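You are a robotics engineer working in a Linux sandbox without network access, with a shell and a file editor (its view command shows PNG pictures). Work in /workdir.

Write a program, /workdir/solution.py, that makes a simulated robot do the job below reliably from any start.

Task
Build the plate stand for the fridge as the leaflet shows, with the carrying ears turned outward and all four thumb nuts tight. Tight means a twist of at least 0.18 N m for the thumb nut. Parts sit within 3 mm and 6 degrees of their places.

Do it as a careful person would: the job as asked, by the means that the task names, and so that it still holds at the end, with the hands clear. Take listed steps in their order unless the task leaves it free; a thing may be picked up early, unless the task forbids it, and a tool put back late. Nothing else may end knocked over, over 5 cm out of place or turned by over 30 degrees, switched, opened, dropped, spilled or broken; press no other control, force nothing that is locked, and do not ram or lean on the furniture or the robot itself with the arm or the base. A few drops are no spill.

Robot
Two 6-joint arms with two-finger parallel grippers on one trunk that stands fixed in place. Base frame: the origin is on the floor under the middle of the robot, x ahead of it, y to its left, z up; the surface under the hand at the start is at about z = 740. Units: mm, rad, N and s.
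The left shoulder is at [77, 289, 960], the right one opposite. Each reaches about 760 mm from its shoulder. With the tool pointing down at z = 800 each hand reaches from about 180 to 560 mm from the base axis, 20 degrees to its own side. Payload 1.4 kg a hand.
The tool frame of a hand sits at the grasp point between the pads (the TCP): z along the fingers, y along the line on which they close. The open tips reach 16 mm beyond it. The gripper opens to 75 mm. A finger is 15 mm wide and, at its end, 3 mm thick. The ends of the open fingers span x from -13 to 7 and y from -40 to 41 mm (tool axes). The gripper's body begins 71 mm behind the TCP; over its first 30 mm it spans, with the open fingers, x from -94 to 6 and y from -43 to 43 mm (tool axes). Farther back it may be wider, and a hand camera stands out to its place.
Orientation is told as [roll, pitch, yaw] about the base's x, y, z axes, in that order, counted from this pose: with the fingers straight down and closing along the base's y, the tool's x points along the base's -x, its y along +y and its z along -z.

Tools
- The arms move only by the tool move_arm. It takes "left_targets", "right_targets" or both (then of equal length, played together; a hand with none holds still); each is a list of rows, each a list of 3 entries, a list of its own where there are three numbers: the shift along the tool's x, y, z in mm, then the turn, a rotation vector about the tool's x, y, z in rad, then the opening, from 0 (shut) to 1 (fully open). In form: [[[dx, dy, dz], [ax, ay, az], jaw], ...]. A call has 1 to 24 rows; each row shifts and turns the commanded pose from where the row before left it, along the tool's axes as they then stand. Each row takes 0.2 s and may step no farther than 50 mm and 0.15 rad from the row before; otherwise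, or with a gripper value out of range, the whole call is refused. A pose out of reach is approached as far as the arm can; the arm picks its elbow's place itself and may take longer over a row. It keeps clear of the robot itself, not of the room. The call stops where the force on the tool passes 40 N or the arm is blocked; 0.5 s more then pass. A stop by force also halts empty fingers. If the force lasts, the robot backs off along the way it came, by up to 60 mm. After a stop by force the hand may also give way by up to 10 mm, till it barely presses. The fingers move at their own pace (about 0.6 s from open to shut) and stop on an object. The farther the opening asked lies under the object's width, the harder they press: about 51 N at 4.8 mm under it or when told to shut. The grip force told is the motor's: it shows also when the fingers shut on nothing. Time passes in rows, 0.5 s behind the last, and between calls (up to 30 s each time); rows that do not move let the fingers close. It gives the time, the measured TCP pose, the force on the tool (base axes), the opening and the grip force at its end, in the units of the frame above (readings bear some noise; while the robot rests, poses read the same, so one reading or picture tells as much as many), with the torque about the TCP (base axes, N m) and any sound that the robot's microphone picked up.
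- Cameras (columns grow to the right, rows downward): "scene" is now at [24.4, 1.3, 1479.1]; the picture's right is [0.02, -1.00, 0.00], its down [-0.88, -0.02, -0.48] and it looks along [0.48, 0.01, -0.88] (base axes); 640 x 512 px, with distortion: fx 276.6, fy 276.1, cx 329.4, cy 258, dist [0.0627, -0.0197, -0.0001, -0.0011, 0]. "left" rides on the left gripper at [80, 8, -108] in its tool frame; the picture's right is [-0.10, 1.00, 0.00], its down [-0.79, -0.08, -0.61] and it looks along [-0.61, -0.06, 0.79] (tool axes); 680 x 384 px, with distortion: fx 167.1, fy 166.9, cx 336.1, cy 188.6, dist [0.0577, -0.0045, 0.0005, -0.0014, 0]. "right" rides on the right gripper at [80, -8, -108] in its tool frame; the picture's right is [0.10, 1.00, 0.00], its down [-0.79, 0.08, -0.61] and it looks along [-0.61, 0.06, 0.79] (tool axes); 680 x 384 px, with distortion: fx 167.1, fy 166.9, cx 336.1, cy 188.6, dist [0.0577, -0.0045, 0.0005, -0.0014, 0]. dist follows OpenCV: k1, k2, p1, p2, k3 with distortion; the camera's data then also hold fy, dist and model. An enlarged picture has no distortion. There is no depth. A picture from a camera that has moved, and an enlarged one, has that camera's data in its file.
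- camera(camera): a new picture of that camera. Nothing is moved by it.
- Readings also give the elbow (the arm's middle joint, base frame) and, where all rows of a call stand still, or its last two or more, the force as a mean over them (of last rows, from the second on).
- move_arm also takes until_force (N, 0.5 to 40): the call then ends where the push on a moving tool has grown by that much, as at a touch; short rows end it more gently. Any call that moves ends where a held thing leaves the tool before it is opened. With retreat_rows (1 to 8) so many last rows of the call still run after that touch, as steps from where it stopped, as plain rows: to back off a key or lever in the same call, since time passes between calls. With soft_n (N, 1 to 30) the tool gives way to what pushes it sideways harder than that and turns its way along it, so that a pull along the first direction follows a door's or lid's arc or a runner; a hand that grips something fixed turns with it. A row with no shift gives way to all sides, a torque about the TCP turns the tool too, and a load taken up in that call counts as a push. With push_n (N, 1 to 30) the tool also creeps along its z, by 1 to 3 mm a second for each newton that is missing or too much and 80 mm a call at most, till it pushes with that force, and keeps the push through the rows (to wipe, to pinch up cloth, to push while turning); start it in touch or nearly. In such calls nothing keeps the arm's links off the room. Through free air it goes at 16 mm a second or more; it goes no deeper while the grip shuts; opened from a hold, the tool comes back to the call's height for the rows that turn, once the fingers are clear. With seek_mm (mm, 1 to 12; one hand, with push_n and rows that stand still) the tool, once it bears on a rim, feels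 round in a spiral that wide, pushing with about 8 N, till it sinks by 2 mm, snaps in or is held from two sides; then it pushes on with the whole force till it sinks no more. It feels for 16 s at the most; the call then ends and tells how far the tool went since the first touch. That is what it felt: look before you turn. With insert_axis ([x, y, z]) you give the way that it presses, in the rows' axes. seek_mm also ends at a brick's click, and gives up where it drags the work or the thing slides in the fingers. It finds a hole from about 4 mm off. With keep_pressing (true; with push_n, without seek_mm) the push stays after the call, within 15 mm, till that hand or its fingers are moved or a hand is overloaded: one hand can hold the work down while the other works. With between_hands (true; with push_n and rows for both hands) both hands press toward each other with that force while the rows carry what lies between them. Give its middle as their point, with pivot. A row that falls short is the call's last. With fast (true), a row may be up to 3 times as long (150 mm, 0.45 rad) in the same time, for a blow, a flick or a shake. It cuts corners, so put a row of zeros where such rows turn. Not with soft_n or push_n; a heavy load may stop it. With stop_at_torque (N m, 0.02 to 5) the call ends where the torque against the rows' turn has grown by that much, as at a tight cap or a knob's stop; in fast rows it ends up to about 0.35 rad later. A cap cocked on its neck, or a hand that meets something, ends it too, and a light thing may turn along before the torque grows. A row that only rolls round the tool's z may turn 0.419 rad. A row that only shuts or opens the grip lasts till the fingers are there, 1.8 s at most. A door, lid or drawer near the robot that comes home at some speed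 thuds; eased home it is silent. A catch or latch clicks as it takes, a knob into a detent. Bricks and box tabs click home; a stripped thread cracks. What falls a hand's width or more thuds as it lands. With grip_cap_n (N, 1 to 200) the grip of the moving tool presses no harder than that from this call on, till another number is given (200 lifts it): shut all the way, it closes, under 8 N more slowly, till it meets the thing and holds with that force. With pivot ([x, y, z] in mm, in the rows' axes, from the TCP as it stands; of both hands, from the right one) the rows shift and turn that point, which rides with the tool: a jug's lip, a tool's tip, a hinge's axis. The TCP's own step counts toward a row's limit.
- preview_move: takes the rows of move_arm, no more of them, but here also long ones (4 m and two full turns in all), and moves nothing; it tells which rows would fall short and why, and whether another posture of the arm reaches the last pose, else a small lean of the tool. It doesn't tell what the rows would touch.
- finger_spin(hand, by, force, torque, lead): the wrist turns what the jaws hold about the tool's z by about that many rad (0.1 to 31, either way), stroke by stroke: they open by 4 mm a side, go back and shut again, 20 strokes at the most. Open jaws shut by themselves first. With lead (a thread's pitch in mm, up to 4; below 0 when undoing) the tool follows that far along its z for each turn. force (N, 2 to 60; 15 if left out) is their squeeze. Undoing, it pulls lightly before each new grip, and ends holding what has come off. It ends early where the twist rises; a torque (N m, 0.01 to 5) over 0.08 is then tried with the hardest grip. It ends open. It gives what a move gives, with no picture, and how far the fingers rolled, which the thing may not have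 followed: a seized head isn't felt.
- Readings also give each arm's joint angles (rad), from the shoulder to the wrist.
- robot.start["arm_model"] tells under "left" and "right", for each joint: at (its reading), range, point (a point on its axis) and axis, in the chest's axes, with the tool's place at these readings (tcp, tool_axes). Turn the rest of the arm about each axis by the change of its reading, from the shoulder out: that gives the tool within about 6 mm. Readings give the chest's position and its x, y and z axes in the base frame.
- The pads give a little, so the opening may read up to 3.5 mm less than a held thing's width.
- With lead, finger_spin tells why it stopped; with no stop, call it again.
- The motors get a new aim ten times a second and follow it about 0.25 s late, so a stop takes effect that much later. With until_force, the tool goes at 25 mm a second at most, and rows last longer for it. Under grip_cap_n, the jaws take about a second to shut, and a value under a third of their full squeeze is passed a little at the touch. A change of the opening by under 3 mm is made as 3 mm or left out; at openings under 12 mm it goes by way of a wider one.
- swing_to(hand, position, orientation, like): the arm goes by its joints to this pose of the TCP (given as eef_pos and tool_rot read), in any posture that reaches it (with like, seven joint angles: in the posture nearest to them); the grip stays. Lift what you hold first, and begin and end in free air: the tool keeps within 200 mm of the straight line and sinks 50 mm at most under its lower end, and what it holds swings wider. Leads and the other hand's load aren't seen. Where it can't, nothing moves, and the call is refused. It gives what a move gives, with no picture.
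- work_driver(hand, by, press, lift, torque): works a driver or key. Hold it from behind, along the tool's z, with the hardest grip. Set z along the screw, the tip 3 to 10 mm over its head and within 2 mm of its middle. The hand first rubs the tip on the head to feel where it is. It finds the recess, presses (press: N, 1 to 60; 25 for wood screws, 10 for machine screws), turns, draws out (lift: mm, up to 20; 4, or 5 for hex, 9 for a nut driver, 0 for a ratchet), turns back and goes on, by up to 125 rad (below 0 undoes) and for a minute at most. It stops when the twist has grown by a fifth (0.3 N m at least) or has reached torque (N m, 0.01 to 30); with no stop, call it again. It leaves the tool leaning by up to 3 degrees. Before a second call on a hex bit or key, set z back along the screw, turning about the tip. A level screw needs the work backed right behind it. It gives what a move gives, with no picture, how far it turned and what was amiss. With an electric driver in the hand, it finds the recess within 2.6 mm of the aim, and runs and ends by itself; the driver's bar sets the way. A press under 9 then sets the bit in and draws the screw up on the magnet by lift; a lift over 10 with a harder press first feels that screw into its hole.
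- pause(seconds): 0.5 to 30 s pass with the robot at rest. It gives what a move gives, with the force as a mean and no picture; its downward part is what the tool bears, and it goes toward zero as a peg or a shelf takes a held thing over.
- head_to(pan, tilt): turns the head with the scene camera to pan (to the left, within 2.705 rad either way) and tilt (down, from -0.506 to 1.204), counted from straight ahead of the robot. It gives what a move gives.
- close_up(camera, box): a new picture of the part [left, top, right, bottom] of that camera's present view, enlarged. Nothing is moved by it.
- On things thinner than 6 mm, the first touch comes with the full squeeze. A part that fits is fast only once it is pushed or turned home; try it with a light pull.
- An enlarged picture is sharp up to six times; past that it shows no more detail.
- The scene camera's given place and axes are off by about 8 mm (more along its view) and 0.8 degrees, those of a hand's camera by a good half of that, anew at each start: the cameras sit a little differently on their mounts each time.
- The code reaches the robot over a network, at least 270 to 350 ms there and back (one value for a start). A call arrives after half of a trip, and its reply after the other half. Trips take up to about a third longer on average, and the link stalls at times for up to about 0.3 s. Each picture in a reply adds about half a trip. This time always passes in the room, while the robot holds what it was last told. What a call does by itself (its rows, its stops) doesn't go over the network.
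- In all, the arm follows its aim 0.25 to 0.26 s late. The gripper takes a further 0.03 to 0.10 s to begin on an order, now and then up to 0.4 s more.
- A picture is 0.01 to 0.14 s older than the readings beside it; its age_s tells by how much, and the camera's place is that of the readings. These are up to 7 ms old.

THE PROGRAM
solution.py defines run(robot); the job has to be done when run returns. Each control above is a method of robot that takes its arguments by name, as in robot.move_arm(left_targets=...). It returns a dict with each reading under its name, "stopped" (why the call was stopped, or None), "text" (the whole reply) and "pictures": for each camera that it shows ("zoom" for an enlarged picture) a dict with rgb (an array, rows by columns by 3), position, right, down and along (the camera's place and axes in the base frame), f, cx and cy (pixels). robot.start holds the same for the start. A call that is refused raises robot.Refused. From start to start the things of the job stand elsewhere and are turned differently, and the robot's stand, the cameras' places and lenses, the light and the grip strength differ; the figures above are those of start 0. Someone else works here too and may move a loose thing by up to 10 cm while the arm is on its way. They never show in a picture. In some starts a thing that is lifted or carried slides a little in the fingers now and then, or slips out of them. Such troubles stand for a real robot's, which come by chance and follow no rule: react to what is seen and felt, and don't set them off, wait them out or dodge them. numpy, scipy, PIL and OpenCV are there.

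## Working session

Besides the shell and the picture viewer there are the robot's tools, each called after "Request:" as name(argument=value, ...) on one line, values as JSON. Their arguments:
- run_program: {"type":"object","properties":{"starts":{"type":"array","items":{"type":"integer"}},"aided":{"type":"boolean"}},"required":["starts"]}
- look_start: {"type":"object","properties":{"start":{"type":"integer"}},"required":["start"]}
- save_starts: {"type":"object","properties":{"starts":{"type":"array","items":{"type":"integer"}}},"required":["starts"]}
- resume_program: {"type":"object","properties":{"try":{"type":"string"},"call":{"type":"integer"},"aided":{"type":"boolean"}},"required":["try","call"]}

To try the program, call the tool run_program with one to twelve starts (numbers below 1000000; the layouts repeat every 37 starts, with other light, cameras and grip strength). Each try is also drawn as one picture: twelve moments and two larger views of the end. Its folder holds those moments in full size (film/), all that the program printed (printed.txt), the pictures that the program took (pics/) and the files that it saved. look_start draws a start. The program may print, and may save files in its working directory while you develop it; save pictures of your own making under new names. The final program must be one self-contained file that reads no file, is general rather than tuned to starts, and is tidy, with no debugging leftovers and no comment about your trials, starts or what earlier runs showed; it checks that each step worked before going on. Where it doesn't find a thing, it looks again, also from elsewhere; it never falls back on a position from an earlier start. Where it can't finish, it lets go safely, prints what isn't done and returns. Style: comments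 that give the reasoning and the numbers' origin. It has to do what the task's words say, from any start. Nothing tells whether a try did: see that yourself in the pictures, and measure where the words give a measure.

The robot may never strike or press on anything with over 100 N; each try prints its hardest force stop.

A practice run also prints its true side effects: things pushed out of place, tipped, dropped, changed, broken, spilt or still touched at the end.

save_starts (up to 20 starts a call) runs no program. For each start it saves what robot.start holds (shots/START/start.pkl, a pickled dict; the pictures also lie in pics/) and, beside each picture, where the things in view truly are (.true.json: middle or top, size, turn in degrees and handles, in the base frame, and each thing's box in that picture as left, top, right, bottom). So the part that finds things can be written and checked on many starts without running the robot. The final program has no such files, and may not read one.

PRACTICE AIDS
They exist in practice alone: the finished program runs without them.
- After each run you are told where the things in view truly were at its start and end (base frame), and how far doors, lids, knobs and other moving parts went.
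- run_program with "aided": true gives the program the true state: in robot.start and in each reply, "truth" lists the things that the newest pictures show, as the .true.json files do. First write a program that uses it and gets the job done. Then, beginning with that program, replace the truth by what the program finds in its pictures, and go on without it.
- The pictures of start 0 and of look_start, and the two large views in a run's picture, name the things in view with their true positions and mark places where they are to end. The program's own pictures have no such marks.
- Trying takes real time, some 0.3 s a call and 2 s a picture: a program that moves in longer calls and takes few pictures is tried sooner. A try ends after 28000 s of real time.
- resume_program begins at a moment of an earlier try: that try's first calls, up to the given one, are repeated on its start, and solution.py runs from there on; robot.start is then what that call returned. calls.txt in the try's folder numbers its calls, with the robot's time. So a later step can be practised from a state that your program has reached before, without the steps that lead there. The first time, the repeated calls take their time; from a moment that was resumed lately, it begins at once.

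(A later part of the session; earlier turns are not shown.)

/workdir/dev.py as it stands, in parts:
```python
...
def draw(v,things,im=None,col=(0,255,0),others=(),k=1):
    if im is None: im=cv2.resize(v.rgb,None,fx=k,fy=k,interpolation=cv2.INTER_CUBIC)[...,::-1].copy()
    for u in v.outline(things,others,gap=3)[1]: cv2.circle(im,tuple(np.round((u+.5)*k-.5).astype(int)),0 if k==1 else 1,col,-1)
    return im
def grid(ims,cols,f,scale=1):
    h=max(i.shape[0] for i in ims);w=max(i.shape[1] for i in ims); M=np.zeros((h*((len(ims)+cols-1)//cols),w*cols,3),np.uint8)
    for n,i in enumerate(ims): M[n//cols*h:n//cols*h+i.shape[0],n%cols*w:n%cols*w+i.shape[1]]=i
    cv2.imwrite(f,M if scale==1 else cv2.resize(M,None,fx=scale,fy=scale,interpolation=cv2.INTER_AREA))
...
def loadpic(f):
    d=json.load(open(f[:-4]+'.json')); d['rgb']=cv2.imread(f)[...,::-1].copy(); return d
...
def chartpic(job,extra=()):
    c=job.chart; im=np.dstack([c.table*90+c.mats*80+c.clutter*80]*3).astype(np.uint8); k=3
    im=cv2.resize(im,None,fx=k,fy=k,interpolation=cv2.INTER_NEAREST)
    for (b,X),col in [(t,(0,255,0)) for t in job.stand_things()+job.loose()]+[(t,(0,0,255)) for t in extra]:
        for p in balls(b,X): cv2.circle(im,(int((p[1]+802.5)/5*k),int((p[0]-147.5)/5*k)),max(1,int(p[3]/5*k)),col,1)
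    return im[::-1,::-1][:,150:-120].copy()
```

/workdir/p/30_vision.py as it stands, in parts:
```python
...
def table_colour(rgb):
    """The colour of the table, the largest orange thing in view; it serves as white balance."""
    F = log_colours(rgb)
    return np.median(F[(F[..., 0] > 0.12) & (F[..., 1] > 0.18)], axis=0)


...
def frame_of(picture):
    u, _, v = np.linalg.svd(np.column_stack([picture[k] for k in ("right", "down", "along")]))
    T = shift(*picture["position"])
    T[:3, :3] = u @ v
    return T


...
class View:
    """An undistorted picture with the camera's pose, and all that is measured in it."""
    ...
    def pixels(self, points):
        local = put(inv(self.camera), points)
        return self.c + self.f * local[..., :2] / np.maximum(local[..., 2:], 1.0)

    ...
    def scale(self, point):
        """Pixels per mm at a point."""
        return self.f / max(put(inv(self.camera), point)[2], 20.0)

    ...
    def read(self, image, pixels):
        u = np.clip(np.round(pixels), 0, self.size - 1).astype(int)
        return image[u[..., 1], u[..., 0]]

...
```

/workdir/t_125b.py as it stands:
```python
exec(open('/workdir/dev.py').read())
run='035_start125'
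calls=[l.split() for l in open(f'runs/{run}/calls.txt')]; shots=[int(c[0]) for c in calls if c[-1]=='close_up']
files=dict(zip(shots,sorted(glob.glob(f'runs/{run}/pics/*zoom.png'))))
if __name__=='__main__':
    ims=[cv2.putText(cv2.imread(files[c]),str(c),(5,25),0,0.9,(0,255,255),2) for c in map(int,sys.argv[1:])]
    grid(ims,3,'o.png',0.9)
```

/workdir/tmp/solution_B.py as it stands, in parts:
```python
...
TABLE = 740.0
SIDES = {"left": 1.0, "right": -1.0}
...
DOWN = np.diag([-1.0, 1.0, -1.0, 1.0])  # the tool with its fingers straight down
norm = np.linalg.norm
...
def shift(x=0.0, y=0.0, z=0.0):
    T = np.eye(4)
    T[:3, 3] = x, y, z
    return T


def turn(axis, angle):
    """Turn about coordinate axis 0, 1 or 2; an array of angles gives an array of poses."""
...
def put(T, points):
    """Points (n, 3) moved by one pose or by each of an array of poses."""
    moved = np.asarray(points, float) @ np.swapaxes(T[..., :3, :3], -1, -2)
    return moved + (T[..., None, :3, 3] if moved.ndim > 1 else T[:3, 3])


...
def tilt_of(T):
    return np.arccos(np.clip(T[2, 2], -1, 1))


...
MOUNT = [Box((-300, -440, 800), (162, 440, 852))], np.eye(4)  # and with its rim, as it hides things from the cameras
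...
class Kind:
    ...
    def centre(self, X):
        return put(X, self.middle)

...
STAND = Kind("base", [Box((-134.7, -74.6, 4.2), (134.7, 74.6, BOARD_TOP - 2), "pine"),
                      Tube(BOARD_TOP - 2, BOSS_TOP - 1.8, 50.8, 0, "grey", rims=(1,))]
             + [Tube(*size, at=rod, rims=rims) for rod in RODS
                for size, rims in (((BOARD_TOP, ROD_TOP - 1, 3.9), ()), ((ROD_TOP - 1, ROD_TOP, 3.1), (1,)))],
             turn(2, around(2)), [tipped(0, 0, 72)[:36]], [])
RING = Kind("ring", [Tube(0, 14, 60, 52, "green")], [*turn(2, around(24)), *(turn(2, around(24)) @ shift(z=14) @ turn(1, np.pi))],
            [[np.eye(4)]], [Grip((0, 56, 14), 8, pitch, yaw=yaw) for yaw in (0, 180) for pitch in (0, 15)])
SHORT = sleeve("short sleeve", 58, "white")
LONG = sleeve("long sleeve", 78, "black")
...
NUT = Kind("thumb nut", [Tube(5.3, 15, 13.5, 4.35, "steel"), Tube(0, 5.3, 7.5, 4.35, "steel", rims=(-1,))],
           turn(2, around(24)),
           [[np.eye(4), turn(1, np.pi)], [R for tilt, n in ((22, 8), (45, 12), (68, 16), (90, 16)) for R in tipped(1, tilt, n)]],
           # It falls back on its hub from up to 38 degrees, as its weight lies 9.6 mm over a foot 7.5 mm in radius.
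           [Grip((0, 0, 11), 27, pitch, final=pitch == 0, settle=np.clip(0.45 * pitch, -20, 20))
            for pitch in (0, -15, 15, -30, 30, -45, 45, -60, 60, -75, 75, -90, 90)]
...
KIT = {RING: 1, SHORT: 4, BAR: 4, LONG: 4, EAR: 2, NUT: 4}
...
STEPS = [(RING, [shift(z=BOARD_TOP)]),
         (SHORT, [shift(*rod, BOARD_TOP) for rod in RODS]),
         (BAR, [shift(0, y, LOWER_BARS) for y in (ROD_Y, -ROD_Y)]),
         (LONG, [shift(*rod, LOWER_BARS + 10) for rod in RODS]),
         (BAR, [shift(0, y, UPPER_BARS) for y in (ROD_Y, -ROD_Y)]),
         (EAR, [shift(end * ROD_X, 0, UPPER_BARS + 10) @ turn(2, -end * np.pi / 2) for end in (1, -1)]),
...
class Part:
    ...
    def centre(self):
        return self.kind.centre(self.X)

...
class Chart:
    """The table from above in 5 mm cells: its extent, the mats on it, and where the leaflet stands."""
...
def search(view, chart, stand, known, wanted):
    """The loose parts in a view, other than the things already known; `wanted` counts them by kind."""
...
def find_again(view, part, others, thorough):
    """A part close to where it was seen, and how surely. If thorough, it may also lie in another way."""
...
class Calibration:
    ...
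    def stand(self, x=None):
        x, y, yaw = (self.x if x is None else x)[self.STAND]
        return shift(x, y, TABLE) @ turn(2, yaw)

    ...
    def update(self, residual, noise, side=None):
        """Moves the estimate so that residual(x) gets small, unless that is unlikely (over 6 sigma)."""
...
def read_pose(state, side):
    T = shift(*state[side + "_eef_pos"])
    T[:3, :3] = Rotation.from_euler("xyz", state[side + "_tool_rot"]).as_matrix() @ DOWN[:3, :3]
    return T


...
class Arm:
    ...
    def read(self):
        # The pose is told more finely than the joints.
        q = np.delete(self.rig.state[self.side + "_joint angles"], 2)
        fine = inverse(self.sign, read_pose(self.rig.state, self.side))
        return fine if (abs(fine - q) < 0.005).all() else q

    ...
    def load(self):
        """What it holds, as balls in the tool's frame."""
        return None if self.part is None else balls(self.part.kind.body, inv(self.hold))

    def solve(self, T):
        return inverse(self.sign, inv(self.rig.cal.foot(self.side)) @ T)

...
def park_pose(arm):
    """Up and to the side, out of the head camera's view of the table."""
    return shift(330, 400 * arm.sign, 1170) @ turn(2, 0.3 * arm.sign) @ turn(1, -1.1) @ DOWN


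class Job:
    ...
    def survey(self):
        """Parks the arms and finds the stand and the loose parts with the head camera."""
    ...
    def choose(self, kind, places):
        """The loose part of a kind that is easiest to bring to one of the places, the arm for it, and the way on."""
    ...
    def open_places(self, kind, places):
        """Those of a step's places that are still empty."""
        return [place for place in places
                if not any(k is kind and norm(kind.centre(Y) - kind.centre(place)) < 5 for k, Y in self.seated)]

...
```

View /workdir/o.png

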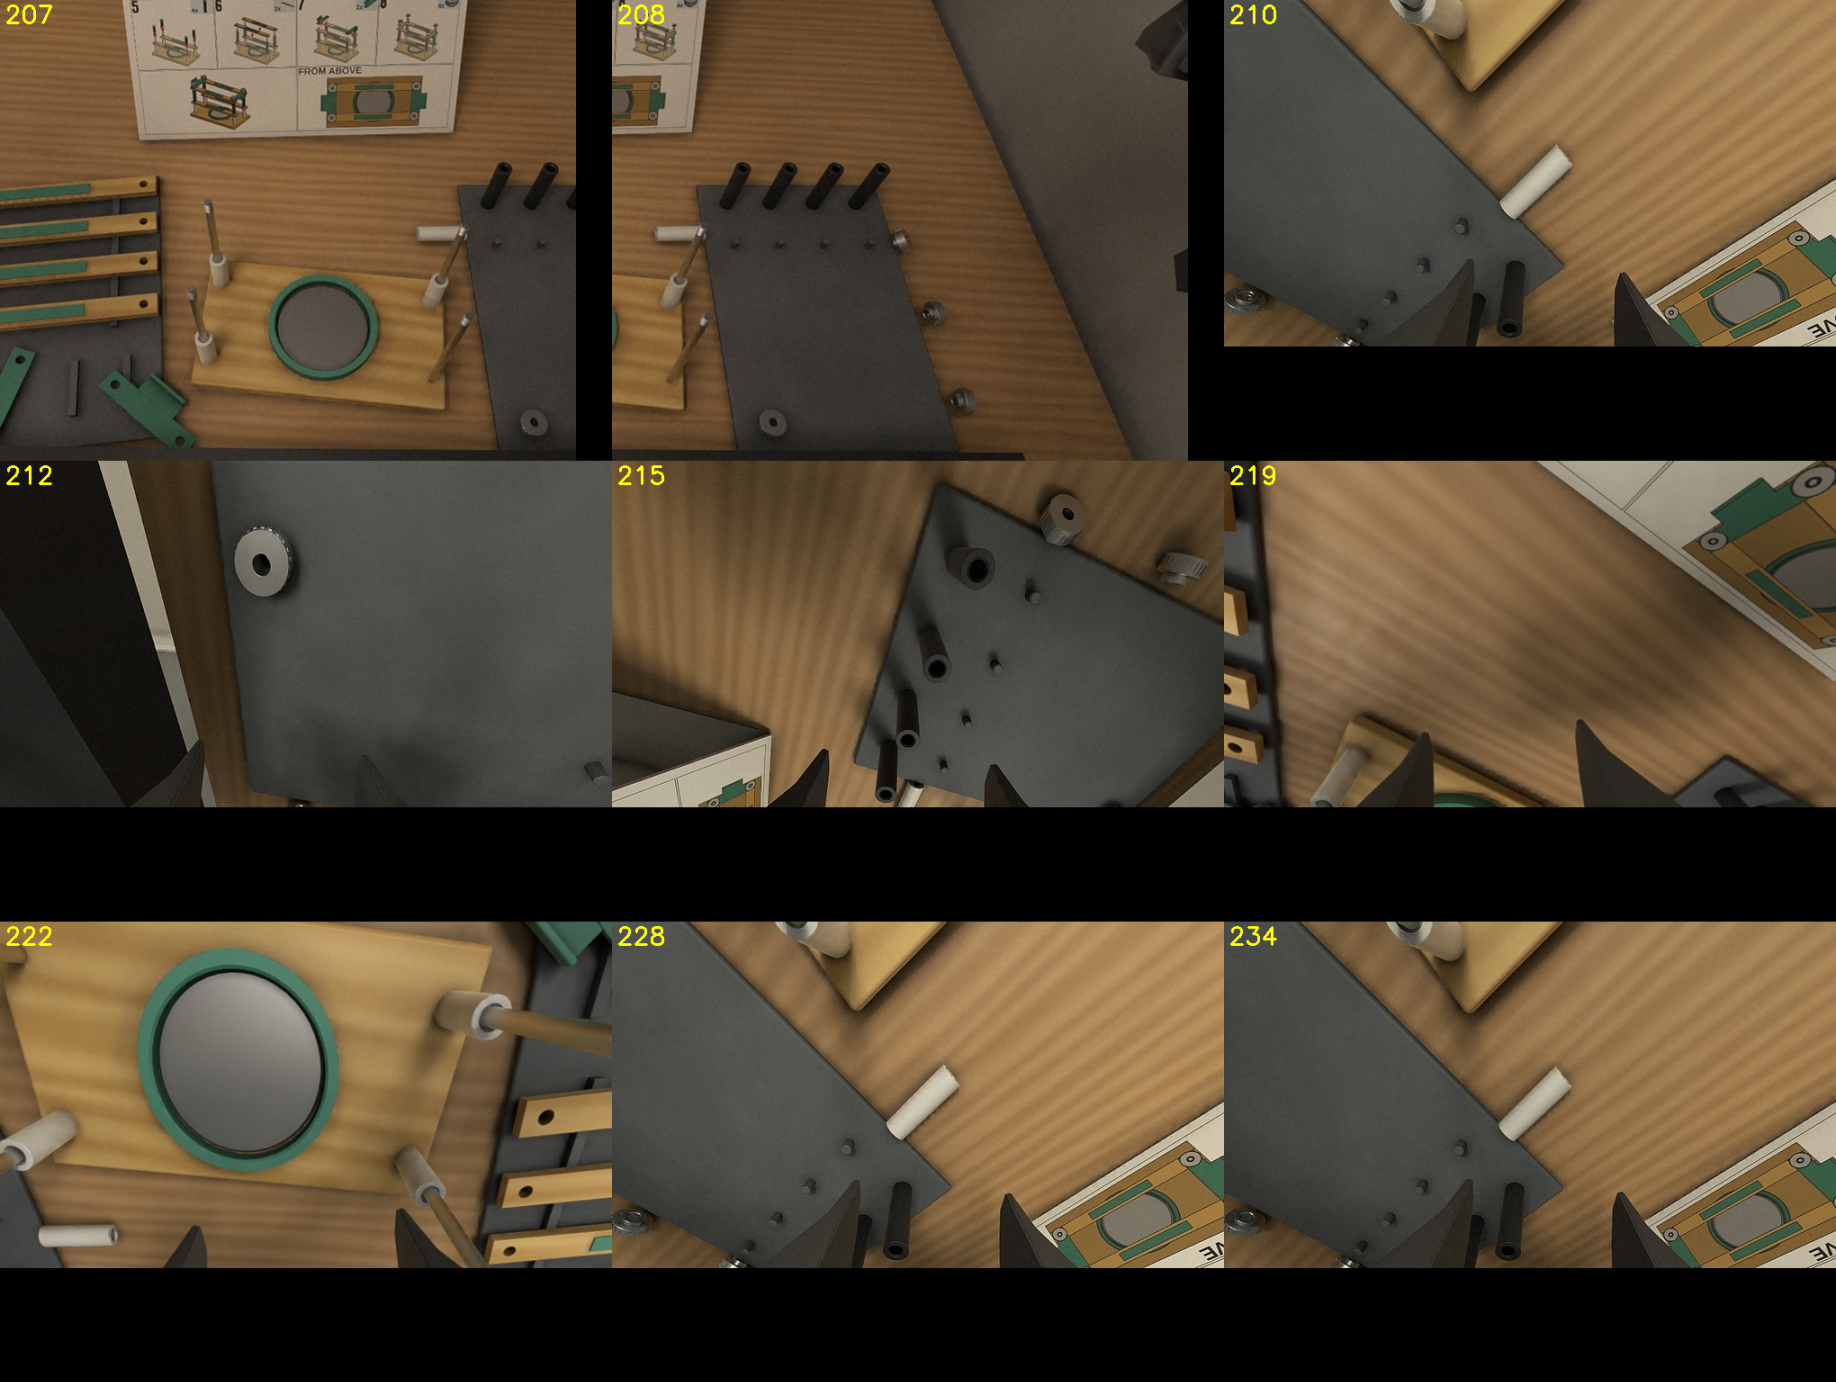

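```bash
cd /workdir && export OMP_NUM_THREADS=1 && cat > t_125c.py <<'EOF'
import sys
exec(open('/workdir/t_125b.py').read().split("if __name__")[0])
K={k.name:k for k in KIT}
ch,B,parts=pickle.load(open(f'lay/14.pkl','rb')); chart=Chart.__new__(Chart); chart.__dict__.update(ch)
B=shift(313,-38,TABLE)@turn(2,np.radians(-95))
X=min((X for k,X,g in parts if k=='short sleeve'),key=lambda X:norm(X[:3,3]-(442,-187,748)))
X=shift(*(np.array((442,-187,749))-SHORT.centre(X)))@X
ims=[]
for c in (210,228,222):
    pic=loadpic(files[c]); cam=frame_of(pic); print(c,cam[:3,3],cam[:3,2],pic['f'],{k:v for k,v in pic.items() if k in('camera','name')})
    for side in SIDES:
        w=table_colour(loadpic(f'runs/{run}/pics/000_{side}.png')['rgb'])
        v=View(pic,cam,w,[])
        m=cv2.GaussianBlur(v.colours['white'],(0,0),6)
        print(side,w,v.pixels(SHORT.centre(X)),v.scale(SHORT.centre(X)))
        f=search(v,chart,B,[(STAND.body,B)],{SHORT:1}); print('  search',[(p.centre.round(),round(p.good,2),int(np.degrees(tilt_of(p.X)))) for p in f])
        Y,g=find_again(v,Part(SHORT,X),[MOUNT,(STAND.body,B)],True); print('  again',SHORT.centre(Y).round(),round(g,2))
    im=draw(v,[(SHORT.body,Y)]); im=draw(v,[(SHORT.body,X),(STAND.body,B)],im,(0,0,255))
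    for p in f: im=draw(v,[p.thing],im,(255,0,0))
    ims+=[im,np.uint8(np.dstack([v.colours['white']]*3)*255)]
grid(ims,2,'o.png')
EOF
python t_125c.py; sed -n 1,140p p/30_vision.py
```

```text
210 [ 396.4 -138.6  967.7] [ 0.49 -0.39 -0.78] 314.7 {}
left [0.24 0.4  4.57] [327.74 204.89] 1.483690207101133
  search [(array([ 449., -178.,  749.]), 0.9, 92)]
  again [ 450. -178.  749.] 0.96
right [0.23 0.4  4.59] [327.74 204.89] 1.483690207101133
  search [(array([ 449., -178.,  749.]), 0.9, 92)]
  again [ 450. -178.  749.] 0.96
228 [ 397.4 -138.3  964.7] [ 0.48 -0.4  -0.78] 313.7 {}
left [0.24 0.4  4.57] [326.39 203.99] 1.498781749501264
  search [(array([ 449., -178.,  749.]), 0.84, 92)]
  again [ 449. -178.  749.] 0.98
right [0.23 0.4  4.59] [326.39 203.99] 1.498781749501264
  search [(array([ 449., -178.,  749.]), 0.84, 92)]
  again [ 449. -178.  749.] 0.98
222 [ 259.3   -8.1 1025.5] [ 0.62 -0.03 -0.79] 426.3 {}
left [0.24 0.4  4.57] [113.53 349.98] 1.273854436706042
  search [(array([ 438., -204.,  754.]), 0.87, 90)]
  again [ 440. -204.  751.] 0.74
right [0.23 0.4  4.59] [113.53 349.98] 1.273854436706042
  search [(array([ 438., -204.,  754.]), 0.87, 90)]
  again [ 440. -204.  751.] 0.74
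# ------------------------------------------------------------------------------------ vision

def log_colours(rgb):
    """Per pixel: log red/green, log green/blue, log brightness. Light only shifts these."""
    L = np.log(cv2.GaussianBlur(rgb.astype(np.float32), (0, 0), 1.0) + 4)
    return np.dstack([L[..., 0] - L[..., 1], L[..., 1] - L[..., 2], L.mean(2)])


def table_colour(rgb):
    """The colour of the table, the largest orange thing in view; it serves as white balance."""
    F = log_colours(rgb)
    return np.median(F[(F[..., 0] > 0.12) & (F[..., 1] > 0.18)], axis=0)


def ramp(value, zero, one):
    return np.clip((value - zero) / (one - zero), 0, 1).astype(np.float32)


def local_mean(values, weights, radius):
    """For each pixel, the weighted mean over so many pixels round it; 0 where there is no weight."""
    total, weight = (cv2.GaussianBlur(cv2.resize(m, None, fx=1 / 8, fy=1 / 8, interpolation=cv2.INTER_AREA), (0, 0), radius / 8)
                     for m in (weights * values, weights))
    return cv2.resize(total / (weight + 0.03), values.shape[::-1])


def frame_of(picture):
    u, _, v = np.linalg.svd(np.column_stack([picture[k] for k in ("right", "down", "along")]))
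    T = shift(*picture["position"])
    T[:3, :3] = u @ v
    return T


def mosaic(tiles):
    """One picture from enlarged ones of the same camera, all of the same scale, left to right."""
    corners = np.round([(tiles[0]["cx"] - t["cx"], tiles[0]["cy"] - t["cy"]) for t in tiles])
    whole = dict(tiles[0], rgb=np.zeros((len(tiles[0]["rgb"]), int(corners[-1, 0]) + tiles[-1]["rgb"].shape[1], 3), np.uint8))
    for tile, (x, _) in zip(tiles, corners):
        k = whole["f"] / tile["f"]
        M = np.array([[k, 0, whole["cx"] - k * tile["cx"]], [0, k, whole["cy"] - k * tile["cy"]]])
        moved = cv2.warpAffine(tile["rgb"], M, whole["rgb"].shape[1::-1], flags=cv2.INTER_CUBIC, borderMode=cv2.BORDER_REPLICATE)
        whole["rgb"][:, int(x) + 8 * (x > 0):] = moved[:, int(x) + 8 * (x > 0):]
    return whole


class Fit:
    """A fitted pose X, the share of its outline that lies on edges, and what the picture says
    about it: `info` is the inverse covariance of a small twist of `frame`."""

    def __init__(self, X, pixels=np.empty((0, 2)), on_edge=np.empty(0), info=None, frame=None):
        self.X, self.pixels, self.on_edge, self.info, self.frame = X, pixels, on_edge, info, frame
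        self.count, self.good, self.colour = len(pixels), on_edge.sum() / max(len(pixels), 1), 0.0

    @property
    def explained(self):
        """The length of outline on edges less that off them, in cells of 8 pixels, so that no edge counts twice."""
        on, off = (len(np.unique(self.pixels[which] // 8, axis=0)) for which in (self.on_edge > 0.3, self.on_edge <= 0.3))
        return on - off


class View:
    """An undistorted picture with the camera's pose, and all that is measured in it."""

    # Brightness and two colour differences: pine on the table differs in colour only.
    MIX = np.array([[0.33, 0.34, 0.33], [1.6, -1.6, 0], [0.6, 0.6, -1.2]], np.float32)

    def __init__(self, picture, camera, white, screens=()):
        self.rgb, self.camera, self.screens = picture["rgb"], camera, list(screens)
        self.f, self.c = picture["f"], np.array([picture["cx"], picture["cy"]])
        self.size = np.array(self.rgb.shape[1::-1])
        # The root evens out edge strength between light and dark things.
        soft = cv2.GaussianBlur(self.rgb.astype(np.float32), (0, 0), 0.8)
        self.image = 20 * np.sqrt(soft + 8) @ self.MIX.T
        self.slopes = [cv2.Sobel(self.image, -1, d, 1 - d, scale=1 / 8) for d in (1, 0)]
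        self.noise = max(1.0, np.median(norm(np.dstack(self.slopes)[::4, ::4], axis=2)))
        self.free = np.ones(self.rgb.shape[:2], np.float32)
        for body, X in self.screens:
            self.free[self.silhouette(body, X, 2)] = 0
        self.colours = self.classify(white)
        self.strength = None

    def classify(self, white):
        """How much each pixel looks like each material (0 to 1). The limits lie half way
        between the materials' measured colours, counted from that of the table."""
        red, yellow, light = np.moveaxis(log_colours(self.rgb) - white, 2, 0)
        wood = ramp(red, -0.14, -0.08) * ramp(yellow, -0.18, -0.10) * ramp(red, 0.2, 0.12)
        if wood.mean() > 0.05:
            light = light - np.clip(np.median(light[wood > 0.5]), -0.3, 0.3)
        # The light falls off across the table by as much as white differs from the mats.
        lighting = local_mean(light, wood * ramp(yellow, 0.10, 0.03) * self.free, 96)
        green = ramp(red, -0.40, -0.52)
        grey = ramp(yellow, -0.12, -0.20) * (1 - green)
        # Steel is only 0.05 to 0.1 warmer than the mats, so it is counted from the coldest large grey
        # thing in view, and then from that thing's colour round about.
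        warmth = cv2.GaussianBlur(red + yellow, (0, 0), 1.5)
        dull = (grey * self.free > 0.9) & (light < 0) & (light > -1.3)
        warmth -= np.clip(np.percentile(warmth[dull], 25), -0.7, -0.55) if dull.mean() > 0.03 else -0.62
        warmth -= local_mean(warmth, np.float32(dull & (abs(warmth) < 0.04)), 24)
        maps = dict(wood=wood, green=green, grey=grey, pine=wood * ramp(yellow, 0.03, 0.10),
                    steel=grey * ramp(warmth, 0.02, 0.045),
                    white=grey * ramp(light - lighting, -0.14, 0.12), black=ramp(light, -0.7, -1.0) * (1 - green))
        return {name: m * self.free for name, m in maps.items()}

    def move(self, change):
        """Takes the camera, and the hand that it rides on, to be elsewhere."""
        self.camera, self.screens = change @ self.camera, [(body, change @ X) for body, X in self.screens]

    def pixels(self, points):
        local = put(inv(self.camera), points)
        return self.c + self.f * local[..., :2] / np.maximum(local[..., 2:], 1.0)

    def ground(self, pixels, height):
        """Where the rays through the pixels meet the level plane at that height."""
        rays = np.insert((np.asarray(pixels) - self.c) / self.f, 2, 1, axis=-1) @ self.camera[:3, :3].T
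        return self.camera[:3, 3] + rays * (height - self.camera[2, 3]) / np.minimum(rays[..., 2:], -1e-3)

    def scale(self, point):
        """Pixels per mm at a point."""
        return self.f / max(put(inv(self.camera), point)[2], 20.0)

    def inside(self, pixels, rim=4):
        return ((pixels >= rim) & (pixels < self.size - 1 - rim)).all(-1)

    def read(self, image, pixels):
        u = np.clip(np.round(pixels), 0, self.size - 1).astype(int)
        return image[u[..., 1], u[..., 0]]

    def silhouette(self, body, X, grow=0):
        mask = np.zeros(self.rgb.shape[:2], np.uint8)
        for solid in body:
            u = np.clip(self.pixels(put(X, solid.corners)), -5000, 5000)
            if body is RING.body:
                for rim in np.split(u, 2):
                    cv2.polylines(mask, [np.int32(rim)], True, 1, 1 + int(16 * self.scale(X[:3, 3])))
            else:
                cv2.fillConvexPoly(mask, cv2.convexHull(np.int32(np.round(u))), 1)
        return cv2.dilate(mask, np.ones((2 * grow + 1,) * 2)) > 0

    def hidden(self, points, things, grow):
        return hidden(self.camera[:3, 3], points, things, grow)
```

View /workdir/o.png

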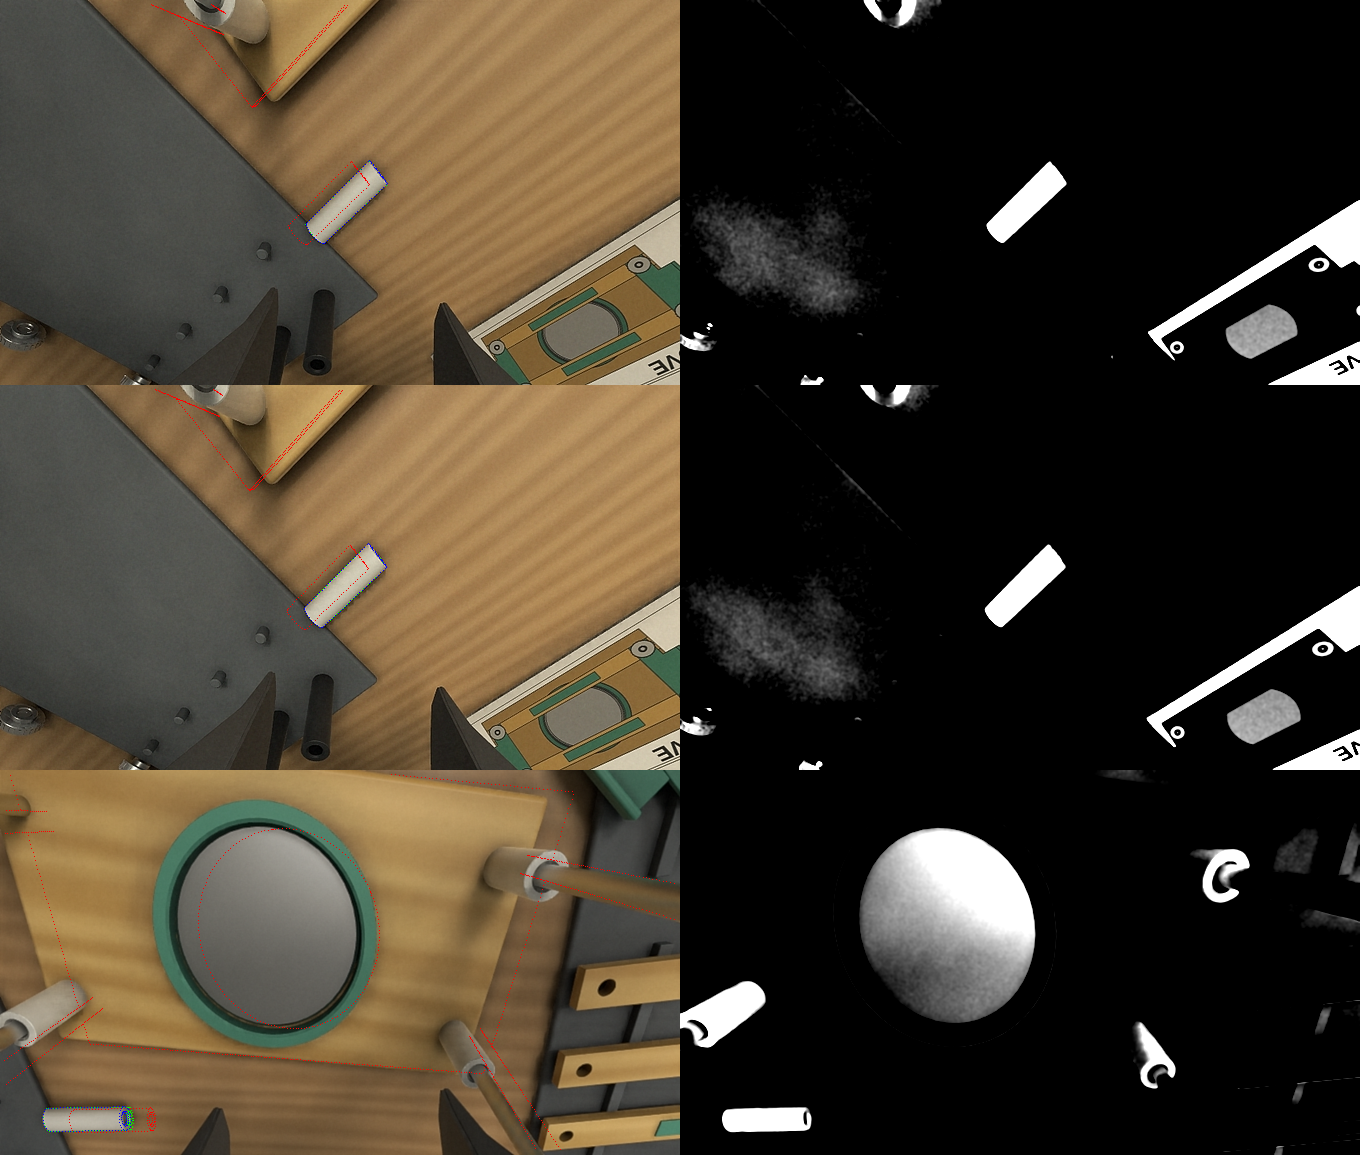

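```bash
cd /workdir && export OMP_NUM_THREADS=1 && cat > t_125d.py <<'EOF'
import sys
exec(open('/workdir/t_125b.py').read().split("if __name__")[0])
heads=[c for c in shots if cv2.imread(files[c]).shape[0]>400]; print(heads[:40])
st=pickle.load(open('shots/14/start.pkl','rb'))
for k in ('scene','left','right'): st['pictures'][k]=dict(st['pictures'][k],**loadpic(f'runs/{run}/pics/000_{k}.png'))
class Fake:
    class Refused(Exception): pass
    start=st; queue=[]
    def close_up(s,**k): return {'pictures':{'zoom':loadpic(files[s.queue.pop(0)])}}
r=Fake(); j=Job(r); j.park=lambda a:None
for a in j.arms:
    T=park_pose(a); q=a.solve(T); j.rig.state.update({a.side+'_eef_pos':T[:3,3],a.side+'_tool_rot':Rotation.from_matrix((T@DOWN)[:3,:3]).as_euler('xyz'),a.side+'_joint angles':np.insert(q,2,0)})
def show(c): print(c,j.cal.stand()[:3,3].round(),j.chart.leaflet.round().tolist(),j.chart.sides,j.chart.edge,[(p.kind.name[:2],*np.int32(p.centre).tolist(),round(p.good,2)) for p in j.parts if p.kind in (SHORT,LONG,NUT)])
for k in range(0,len(heads),3):
    c=heads[k]
    if c>232: break
    r.queue=heads[k:k+3]
    if c>200 and len(j.seated)<4:
        B=j.cal.stand(); j.seated=[(RING,STEPS[0][1][0])]+[(SHORT,Y) for Y in STEPS[1][1] if norm(put(B@Y,(0,0,0))[:2]-(258,-153))>40]
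    elif c>110 and not j.seated: j.seated=[(RING,STEPS[0][1][0])]
    j.survey(); show(c)
places=j.open_places(SHORT,STEPS[1][1])
print(j.choose(SHORT,places))
cv2.imwrite('o.png',chartpic(j))
r.queue=None
EOF
python t_125d.py
```

```text
[6, 7, 8, 33, 34, 35, 53, 54, 55, 64, 65, 66, 100, 101, 102, 138, 139, 140, 206, 207, 208, 224, 225, 226, 230, 231, 232, 248, 249, 250, 266, 267, 268, 272, 273, 274, 290, 291, 292, 296]
6 [412. -69. 740.] [[611.0, -240.0], [593.0, 200.0]] [-640.  560.] 110.0 [('sh', 652, -396, 769, 1.0), ('sh', 438, -349, 777, 0.98), ('sh', 579, -291, 769, 0.94), ('sh', 441, -195, 748, 0.81), ('lo', 485, -421, 786, 0.95), ('lo', 485, -259, 786, 0.92), ('lo', 485, -313, 786, 0.89), ('lo', 485, -367, 786, 0.82), ('th', 210, -261, 755, 0.84), ('th', 335, -474, 753, 0.77), ('th', 235, -475, 754, 0.63), ('th', 430, -463, 751, 0.58)]
33 [412. -69. 740.] [[608.0, -240.0], [598.0, 200.0]] [-640.  560.] 110.0 [('sh', 438, -349, 777, 0.98), ('sh', 652, -396, 769, 0.98), ('sh', 580, -291, 769, 0.94), ('sh', 442, -195, 748, 0.77), ('lo', 485, -421, 786, 0.95), ('lo', 485, -259, 786, 0.92), ('lo', 485, -313, 786, 0.89), ('lo', 485, -367, 786, 0.82), ('th', 210, -261, 755, 0.86), ('th', 335, -474, 753, 0.71), ('th', 430, -463, 751, 0.61), ('th', 237, -476, 748, 0.5)]
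53 [314. -46. 740.] [[608.0, -240.0], [598.0, 200.0]] [-640.  560.] 110.0 [('sh', 439, -349, 777, 0.98), ('sh', 653, -396, 769, 0.98), ('sh', 580, -291, 769, 0.93), ('sh', 442, -195, 749, 0.7), ('lo', 486, -259, 786, 0.92), ('lo', 486, -313, 786, 0.91), ('lo', 486, -421, 786, 0.88), ('lo', 486, -367, 786, 0.78), ('th', 210, -261, 755, 0.84), ('th', 430, -462, 751, 0.62), ('th', 337, -471, 748, 0.56), ('th', 238, -476, 748, 0.51)]
64 [314. -46. 740.] [[608.0, -240.0], [598.0, 200.0]] [-640.  560.] 110.0 [('sh', 439, -349, 777, 0.96), ('sh', 653, -396, 769, 0.96), ('sh', 580, -291, 769, 0.93), ('sh', 442, -195, 749, 0.8), ('lo', 486, -421, 786, 0.97), ('lo', 486, -313, 786, 0.91), ('lo', 486, -259, 786, 0.89), ('lo', 486, -367, 786, 0.86), ('th', 211, -261, 755, 0.84), ('th', 336, -474, 753, 0.66), ('th', 236, -470, 753, 0.64), ('th', 430, -462, 751, 0.57)]
100 [314. -46. 740.] [[608.0, -240.0], [598.0, 200.0]] [-640.  560.] 110.0 [('sh', 653, -396, 769, 0.96), ('sh', 319, -165, 769, 0.95), ('sh', 580, -291, 769, 0.92), ('sh', 442, -195, 749, 0.68), ('lo', 486, -421, 786, 0.97), ('lo', 486, -259, 786, 0.89), ('lo', 486, -367, 786, 0.88), ('lo', 486, -313, 786, 0.88), ('th', 211, -261, 755, 0.85), ('th', 335, -474, 753, 0.69), ('th', 430, -462, 751, 0.64), ('th', 238, -476, 748, 0.5)]
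138 [314. -46. 740.] [[608.0, -240.0], [598.0, 200.0]] [-640.  560.] 110.0 [('sh', 319, -165, 769, 0.98), ('sh', 441, -195, 749, 0.8), ('sh', 653, -396, 769, 0.48), ('sh', 580, -291, 769, 0.48), ('lo', 486, -421, 786, 0.92), ('lo', 486, -313, 786, 0.91), ('lo', 485, -259, 786, 0.89), ('lo', 486, -367, 786, 0.88), ('th', 211, -261, 755, 0.89), ('th', 358, -173, 771, 0.87), ('th', 335, -474, 753, 0.68), ('th', 429, -462, 751, 0.63)]
206 [314. -46. 740.] [[608.0, -240.0], [598.0, 200.0]] [-635.  560.] 110.0 [('sh', 319, -165, 769, 0.98), ('lo', 485, -259, 786, 0.92), ('lo', 486, -313, 786, 0.91), ('lo', 486, -367, 786, 0.89), ('lo', 486, -421, 786, 0.86), ('th', 358, -173, 771, 0.87), ('th', 211, -261, 755, 0.85), ('th', 335, -474, 753, 0.71), ('th', 430, -462, 751, 0.63)]
224 [314. -46. 740.] [[608.0, -240.0], [598.0, 200.0]] [-640.  560.] 110.0 [('sh', 319, -165, 769, 0.98), ('lo', 485, -421, 786, 0.94), ('lo', 485, -313, 786, 0.92), ('lo', 485, -258, 786, 0.89), ('lo', 485, -367, 786, 0.86), ('th', 358, -173, 771, 0.87), ('th', 210, -261, 755, 0.84), ('th', 429, -462, 751, 0.63), ('th', 337, -470, 748, 0.56)]
230 [314. -46. 740.] [[608.0, -240.0], [598.0, 200.0]] [-635.  560.] 110.0 [('sh', 319, -165, 769, 0.98), ('lo', 485, -420, 786, 0.92), ('lo', 485, -313, 786, 0.89), ('lo', 485, -258, 786, 0.89), ('lo', 485, -367, 786, 0.85), ('th', 358, -173, 771, 0.87), ('th', 210, -260, 755, 0.84), ('th', 335, -473, 753, 0.74), ('th', 430, -462, 751, 0.61)]
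(<__main__.Part object at 0x7f200c0ac830>, <__main__.Arm object at 0x7f200c487c50>, <__main__.Onward object at 0x7f200c1857f0>)
```

View /workdir/o.png

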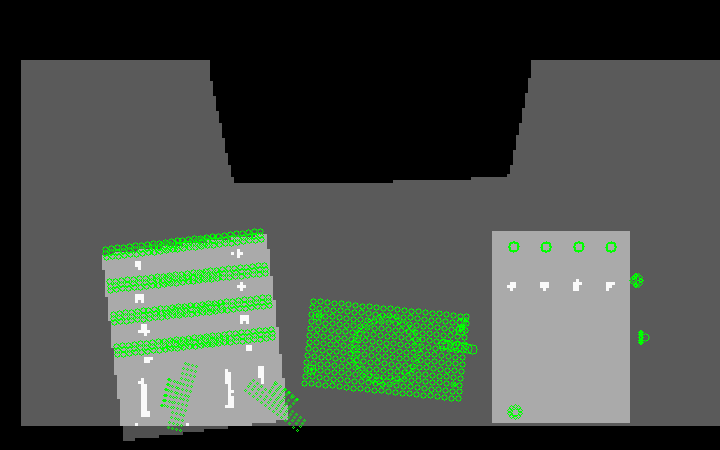

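```bash
cd /workdir && export OMP_NUM_THREADS=1 && python t_125b.py 101 139 140 && cat devrun.py | head -90; sed -n 100,150p runs/035_start125/calls.txt | awk '{printf "%s %s %s| ", $1,$2,substr($4,1,1)}'
```

```text
# ======================= development wrapper
import os, re, pickle, time, traceback, glob
np.set_printoptions(precision=2, suppress=True, linewidth=200)
LOG = open("log.txt", "a", buffering=1)
FRAMES = open("frames.pkl", "ab")
os.makedirs("ov", exist_ok=True); os.makedirs("st", exist_ok=True)
DEV = dict(calls=0, pics=0, view=None, t=0, truth=[], depth=0, fits=[])
def log(*a): print(f"[{DEV['calls']} t{DEV['t']:.0f}]" + " " * DEV["depth"], *a, file=LOG)
class Spy:
    def __init__(s, r): s.r = r; s.start = r.start; s.Refused = r.Refused
    def __getattr__(s, n):
        def f(**k):
            DEV["calls"] += 1
            if DEV["calls"] > DEV.get("cap", 1080): raise RuntimeError("cap")
            try: r = getattr(s.r, n)(**k)
            except s.Refused as e: log("REFUSED", n, e); raise
            DEV["t"] = r.get("time", DEV["t"])
            if r.get("truth"): DEV["truth"] = r["truth"]
            DEV["text"] = r.get("text", "")
            if n == "close_up": DEV["pics"] += 1
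            if r.get("stopped") or n in ("finger_spin",) or re.search("sound|hear|thud|crack|click", r.get("text", "")) or "seek_mm" in k: log("TEXT", n, re.sub(r"(left|right)_(joint|elbow|tool_rot).*\n|chest.*\n|head pan.*", "", r["text"]).replace("\n", " | ")[:900])
            return r
        return f
_vi = View.__init__
def _view_init(s, *a, **k): _vi(s, *a, **k); DEV["view"] = s; DEV["fits"] = []
View.__init__ = _view_init
_vf = View.fit
def _view_fit(s, *a, **k): f = _vf(s, *a, **k); DEV["fits"].append(f.good); return f
View.fit = _view_fit
def overlay(name, things, others=(), **more):
    v = DEV["view"]; bodies = {id(k.body): k.name for k in [STAND, *KIT]}
    pickle.dump(dict(name=name, call=DEV["calls"], pic=DEV["pics"], camera=v.camera, screens=[X for _, X in v.screens], truth=DEV["truth"], things=[(bodies[id(b)], X) for b, X in things], **more), FRAMES); FRAMES.flush()
    v = DEV["view"]; im = v.rgb[..., ::-1].copy()
    for t in things:
        for u in v.outline([t], [o for o in [*things, *others] if o is not t], gap=4)[1]: cv2.circle(im, tuple(np.round(u).astype(int)), 0, (0, 0, 255), -1)
    cv2.imwrite(f"ov/{DEV['calls']:04d}_{name}.jpg", im, [1, 92])
TN = {"base": "plate stand base", "ring": "plate ring", "bar": "plate bar", "ear": "carrying ear"}
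def vs_truth(kind, X):
    c = put(X, (0, 0, 96)) if kind is STAND else kind.centre(X)
    T = [t for t in DEV["truth"] if t["name"] == TN.get(kind.name, kind.name)]
    if not T: return ""
    t = min(T, key=lambda t: norm(c - t["centre"]))
    return f"err {c - t['centre']} tilt {t.get('tilt')} dyaw {(np.degrees(yaw_of(X)) - t['yaw'] + 45) % 90 - 45:.1f}"
def true_miss(kind, stand, X):
    """estimated minus true place of a part relative to the stand"""
    out = []
    for name, c in ((TN.get(kind.name, kind.name), kind.centre(stand @ X)), (TN["base"], put(stand, (0, 0, 96)))):
        T = [t for t in DEV["truth"] if t["name"] == name]
        if not T: return ""
        t = min(T, key=lambda t: norm(c - t["centre"])); out.append((c - t["centre"], t))
    return f"BIAS {stand[:3, :3].T @ (out[0][0] - out[1][0])} truetilt {out[0][1].get('tilt')}"
def wrap(cls, name, after=None, before=None):
    f = getattr(cls, name)
    def g(s, *a, **k):
        if before: before(s, *a, **k)
        DEV["depth"] += 1
        try: r = f(s, *a, **k)
        except SETBACKS as e:
            if not hasattr(e, "told"):
                if not isinstance(e, Trouble): log("TROUBLE ARITH", traceback.format_exc())
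                e.told = 1; log("TROUBLE in", name, e, np.array(DEV["fits"][-6:]))
                if name.startswith("see"): overlay("bad_" + name, [])
            raise
        finally: DEV["depth"] -= 1
        if after:
            try: after(s, r, *a, **k)
            except Exception: log("devfail", traceback.format_exc())
        return r
    setattr(cls, name, g)
def x6(T): x = untwist(T); return np.r_[x[:3], np.degrees(x[3:])]
def force(arm): return np.array(arm.rig.state[arm.side + "_contact_force"])
def a_stand(s, r, arm, view=None, also=()):
    log("stand", arm.side, np.array(DEV["fits"][-3:]), "local", x6(inv(s.cal.stand()) @ r), vs_truth(STAND, r))
    overlay("stand", [(b, r @ Y) for b, Y in s.group] + s.in_hand(arm))
    if arm.part:
        X = inv(r) @ arm.pose @ inv(arm.hold); h = put(X, arm.part.kind.holes)
        rods = np.array(RODS + [(0, 0)]); log("  holes off", np.array([p[:2] - rods[norm(rods - p[:2], axis=1).argmin()] for p in h]).ravel(), "z", h[:, 2], "tilt %.1f" % np.degrees(min(tilt_of(X), np.pi - tilt_of(X))), true_miss(arm.part.kind, r, X))
wrap(Job, "see_stand", a_stand)
def a_hold(s, r, arm):
    log("hold", arm.side, "%.1f good %.2f n %d" % (arm.opening, r.good, r.count), "vs grip", x6(inv(arm.grip.held) @ arm.hold), vs_truth(arm.part.kind, arm.pose @ inv(arm.hold))); overlay("hold", s.in_hand(arm), tool=arm.pose, prior=DEV["prior"], opening=arm.opening)
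wrap(Job, "see_hold", a_hold, lambda s, arm: DEV.update(prior=arm.hold))
def b_part(s, arm, part): DEV["was"] = part.centre
def a_part(s, r, arm, part):
    log("part", part.kind.name, part.centre, "moved", part.centre - DEV["was"], "tilt %.0f" % np.degrees(tilt_of(part.X)), "%.2f" % max(DEV["fits"][-4:]), vs_truth(part.kind, part.X)); overlay("part", s.loose())
wrap(Job, "see_part", a_part, b_part)
def a_survey(s, r, *a):
    log("survey", s.cal.stand()[:2, 3], "%.0f" % np.degrees(yaw_of(s.cal.stand())), vs_truth(STAND, s.cal.stand()), [(p.kind.name[:2], *map(int, p.centre), int(np.degrees(tilt_of(p.X))), round(p.good, 2)) for p in s.parts]); overlay("survey", s.stand_things() + s.loose())
wrap(Job, "survey", a_survey)
100 284.2 c| 101 284.7 c| 102 285.1 c| 103 308.5 m| 104 308.8 c| 105 311.6 m| 106 313.7 m| 107 315.0 m| 108 317.0 m| 109 317.3 c| 110 321.5 m| 111 321.8 c| 112 322.9 c| 113 325.1 m| 114 325.6 c| 115 330.5 m| 116 332.3 m| 117 332.7 c| 118 333.6 c| 119 338.5 m| 120 339.7 m| 121 342.4 m| 122 342.7 c| 123 343.4 c| 124 356.4 m| 125 358.5 m| 126 358.9 c| 127 361.4 m| 128 363.5 m| 129 364.8 m| 130 366.9 m| 131 367.2 c| 132 373.9 m| 133 374.9 m| 134 375.3 c| 135 376.3 c| 136 383.9 m| 137 385.2 m| 138 385.5 c| 139 386.0 c| 140 386.5 c| 141 406.9 m| 142 407.2 c| 143 409.7 m| 144 411.7 m| 145 413.0 m| 146 415.6 m| 147 427.5 m| 148 433.2 m| 149 434.8 m| 150 435.2 c| 
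```

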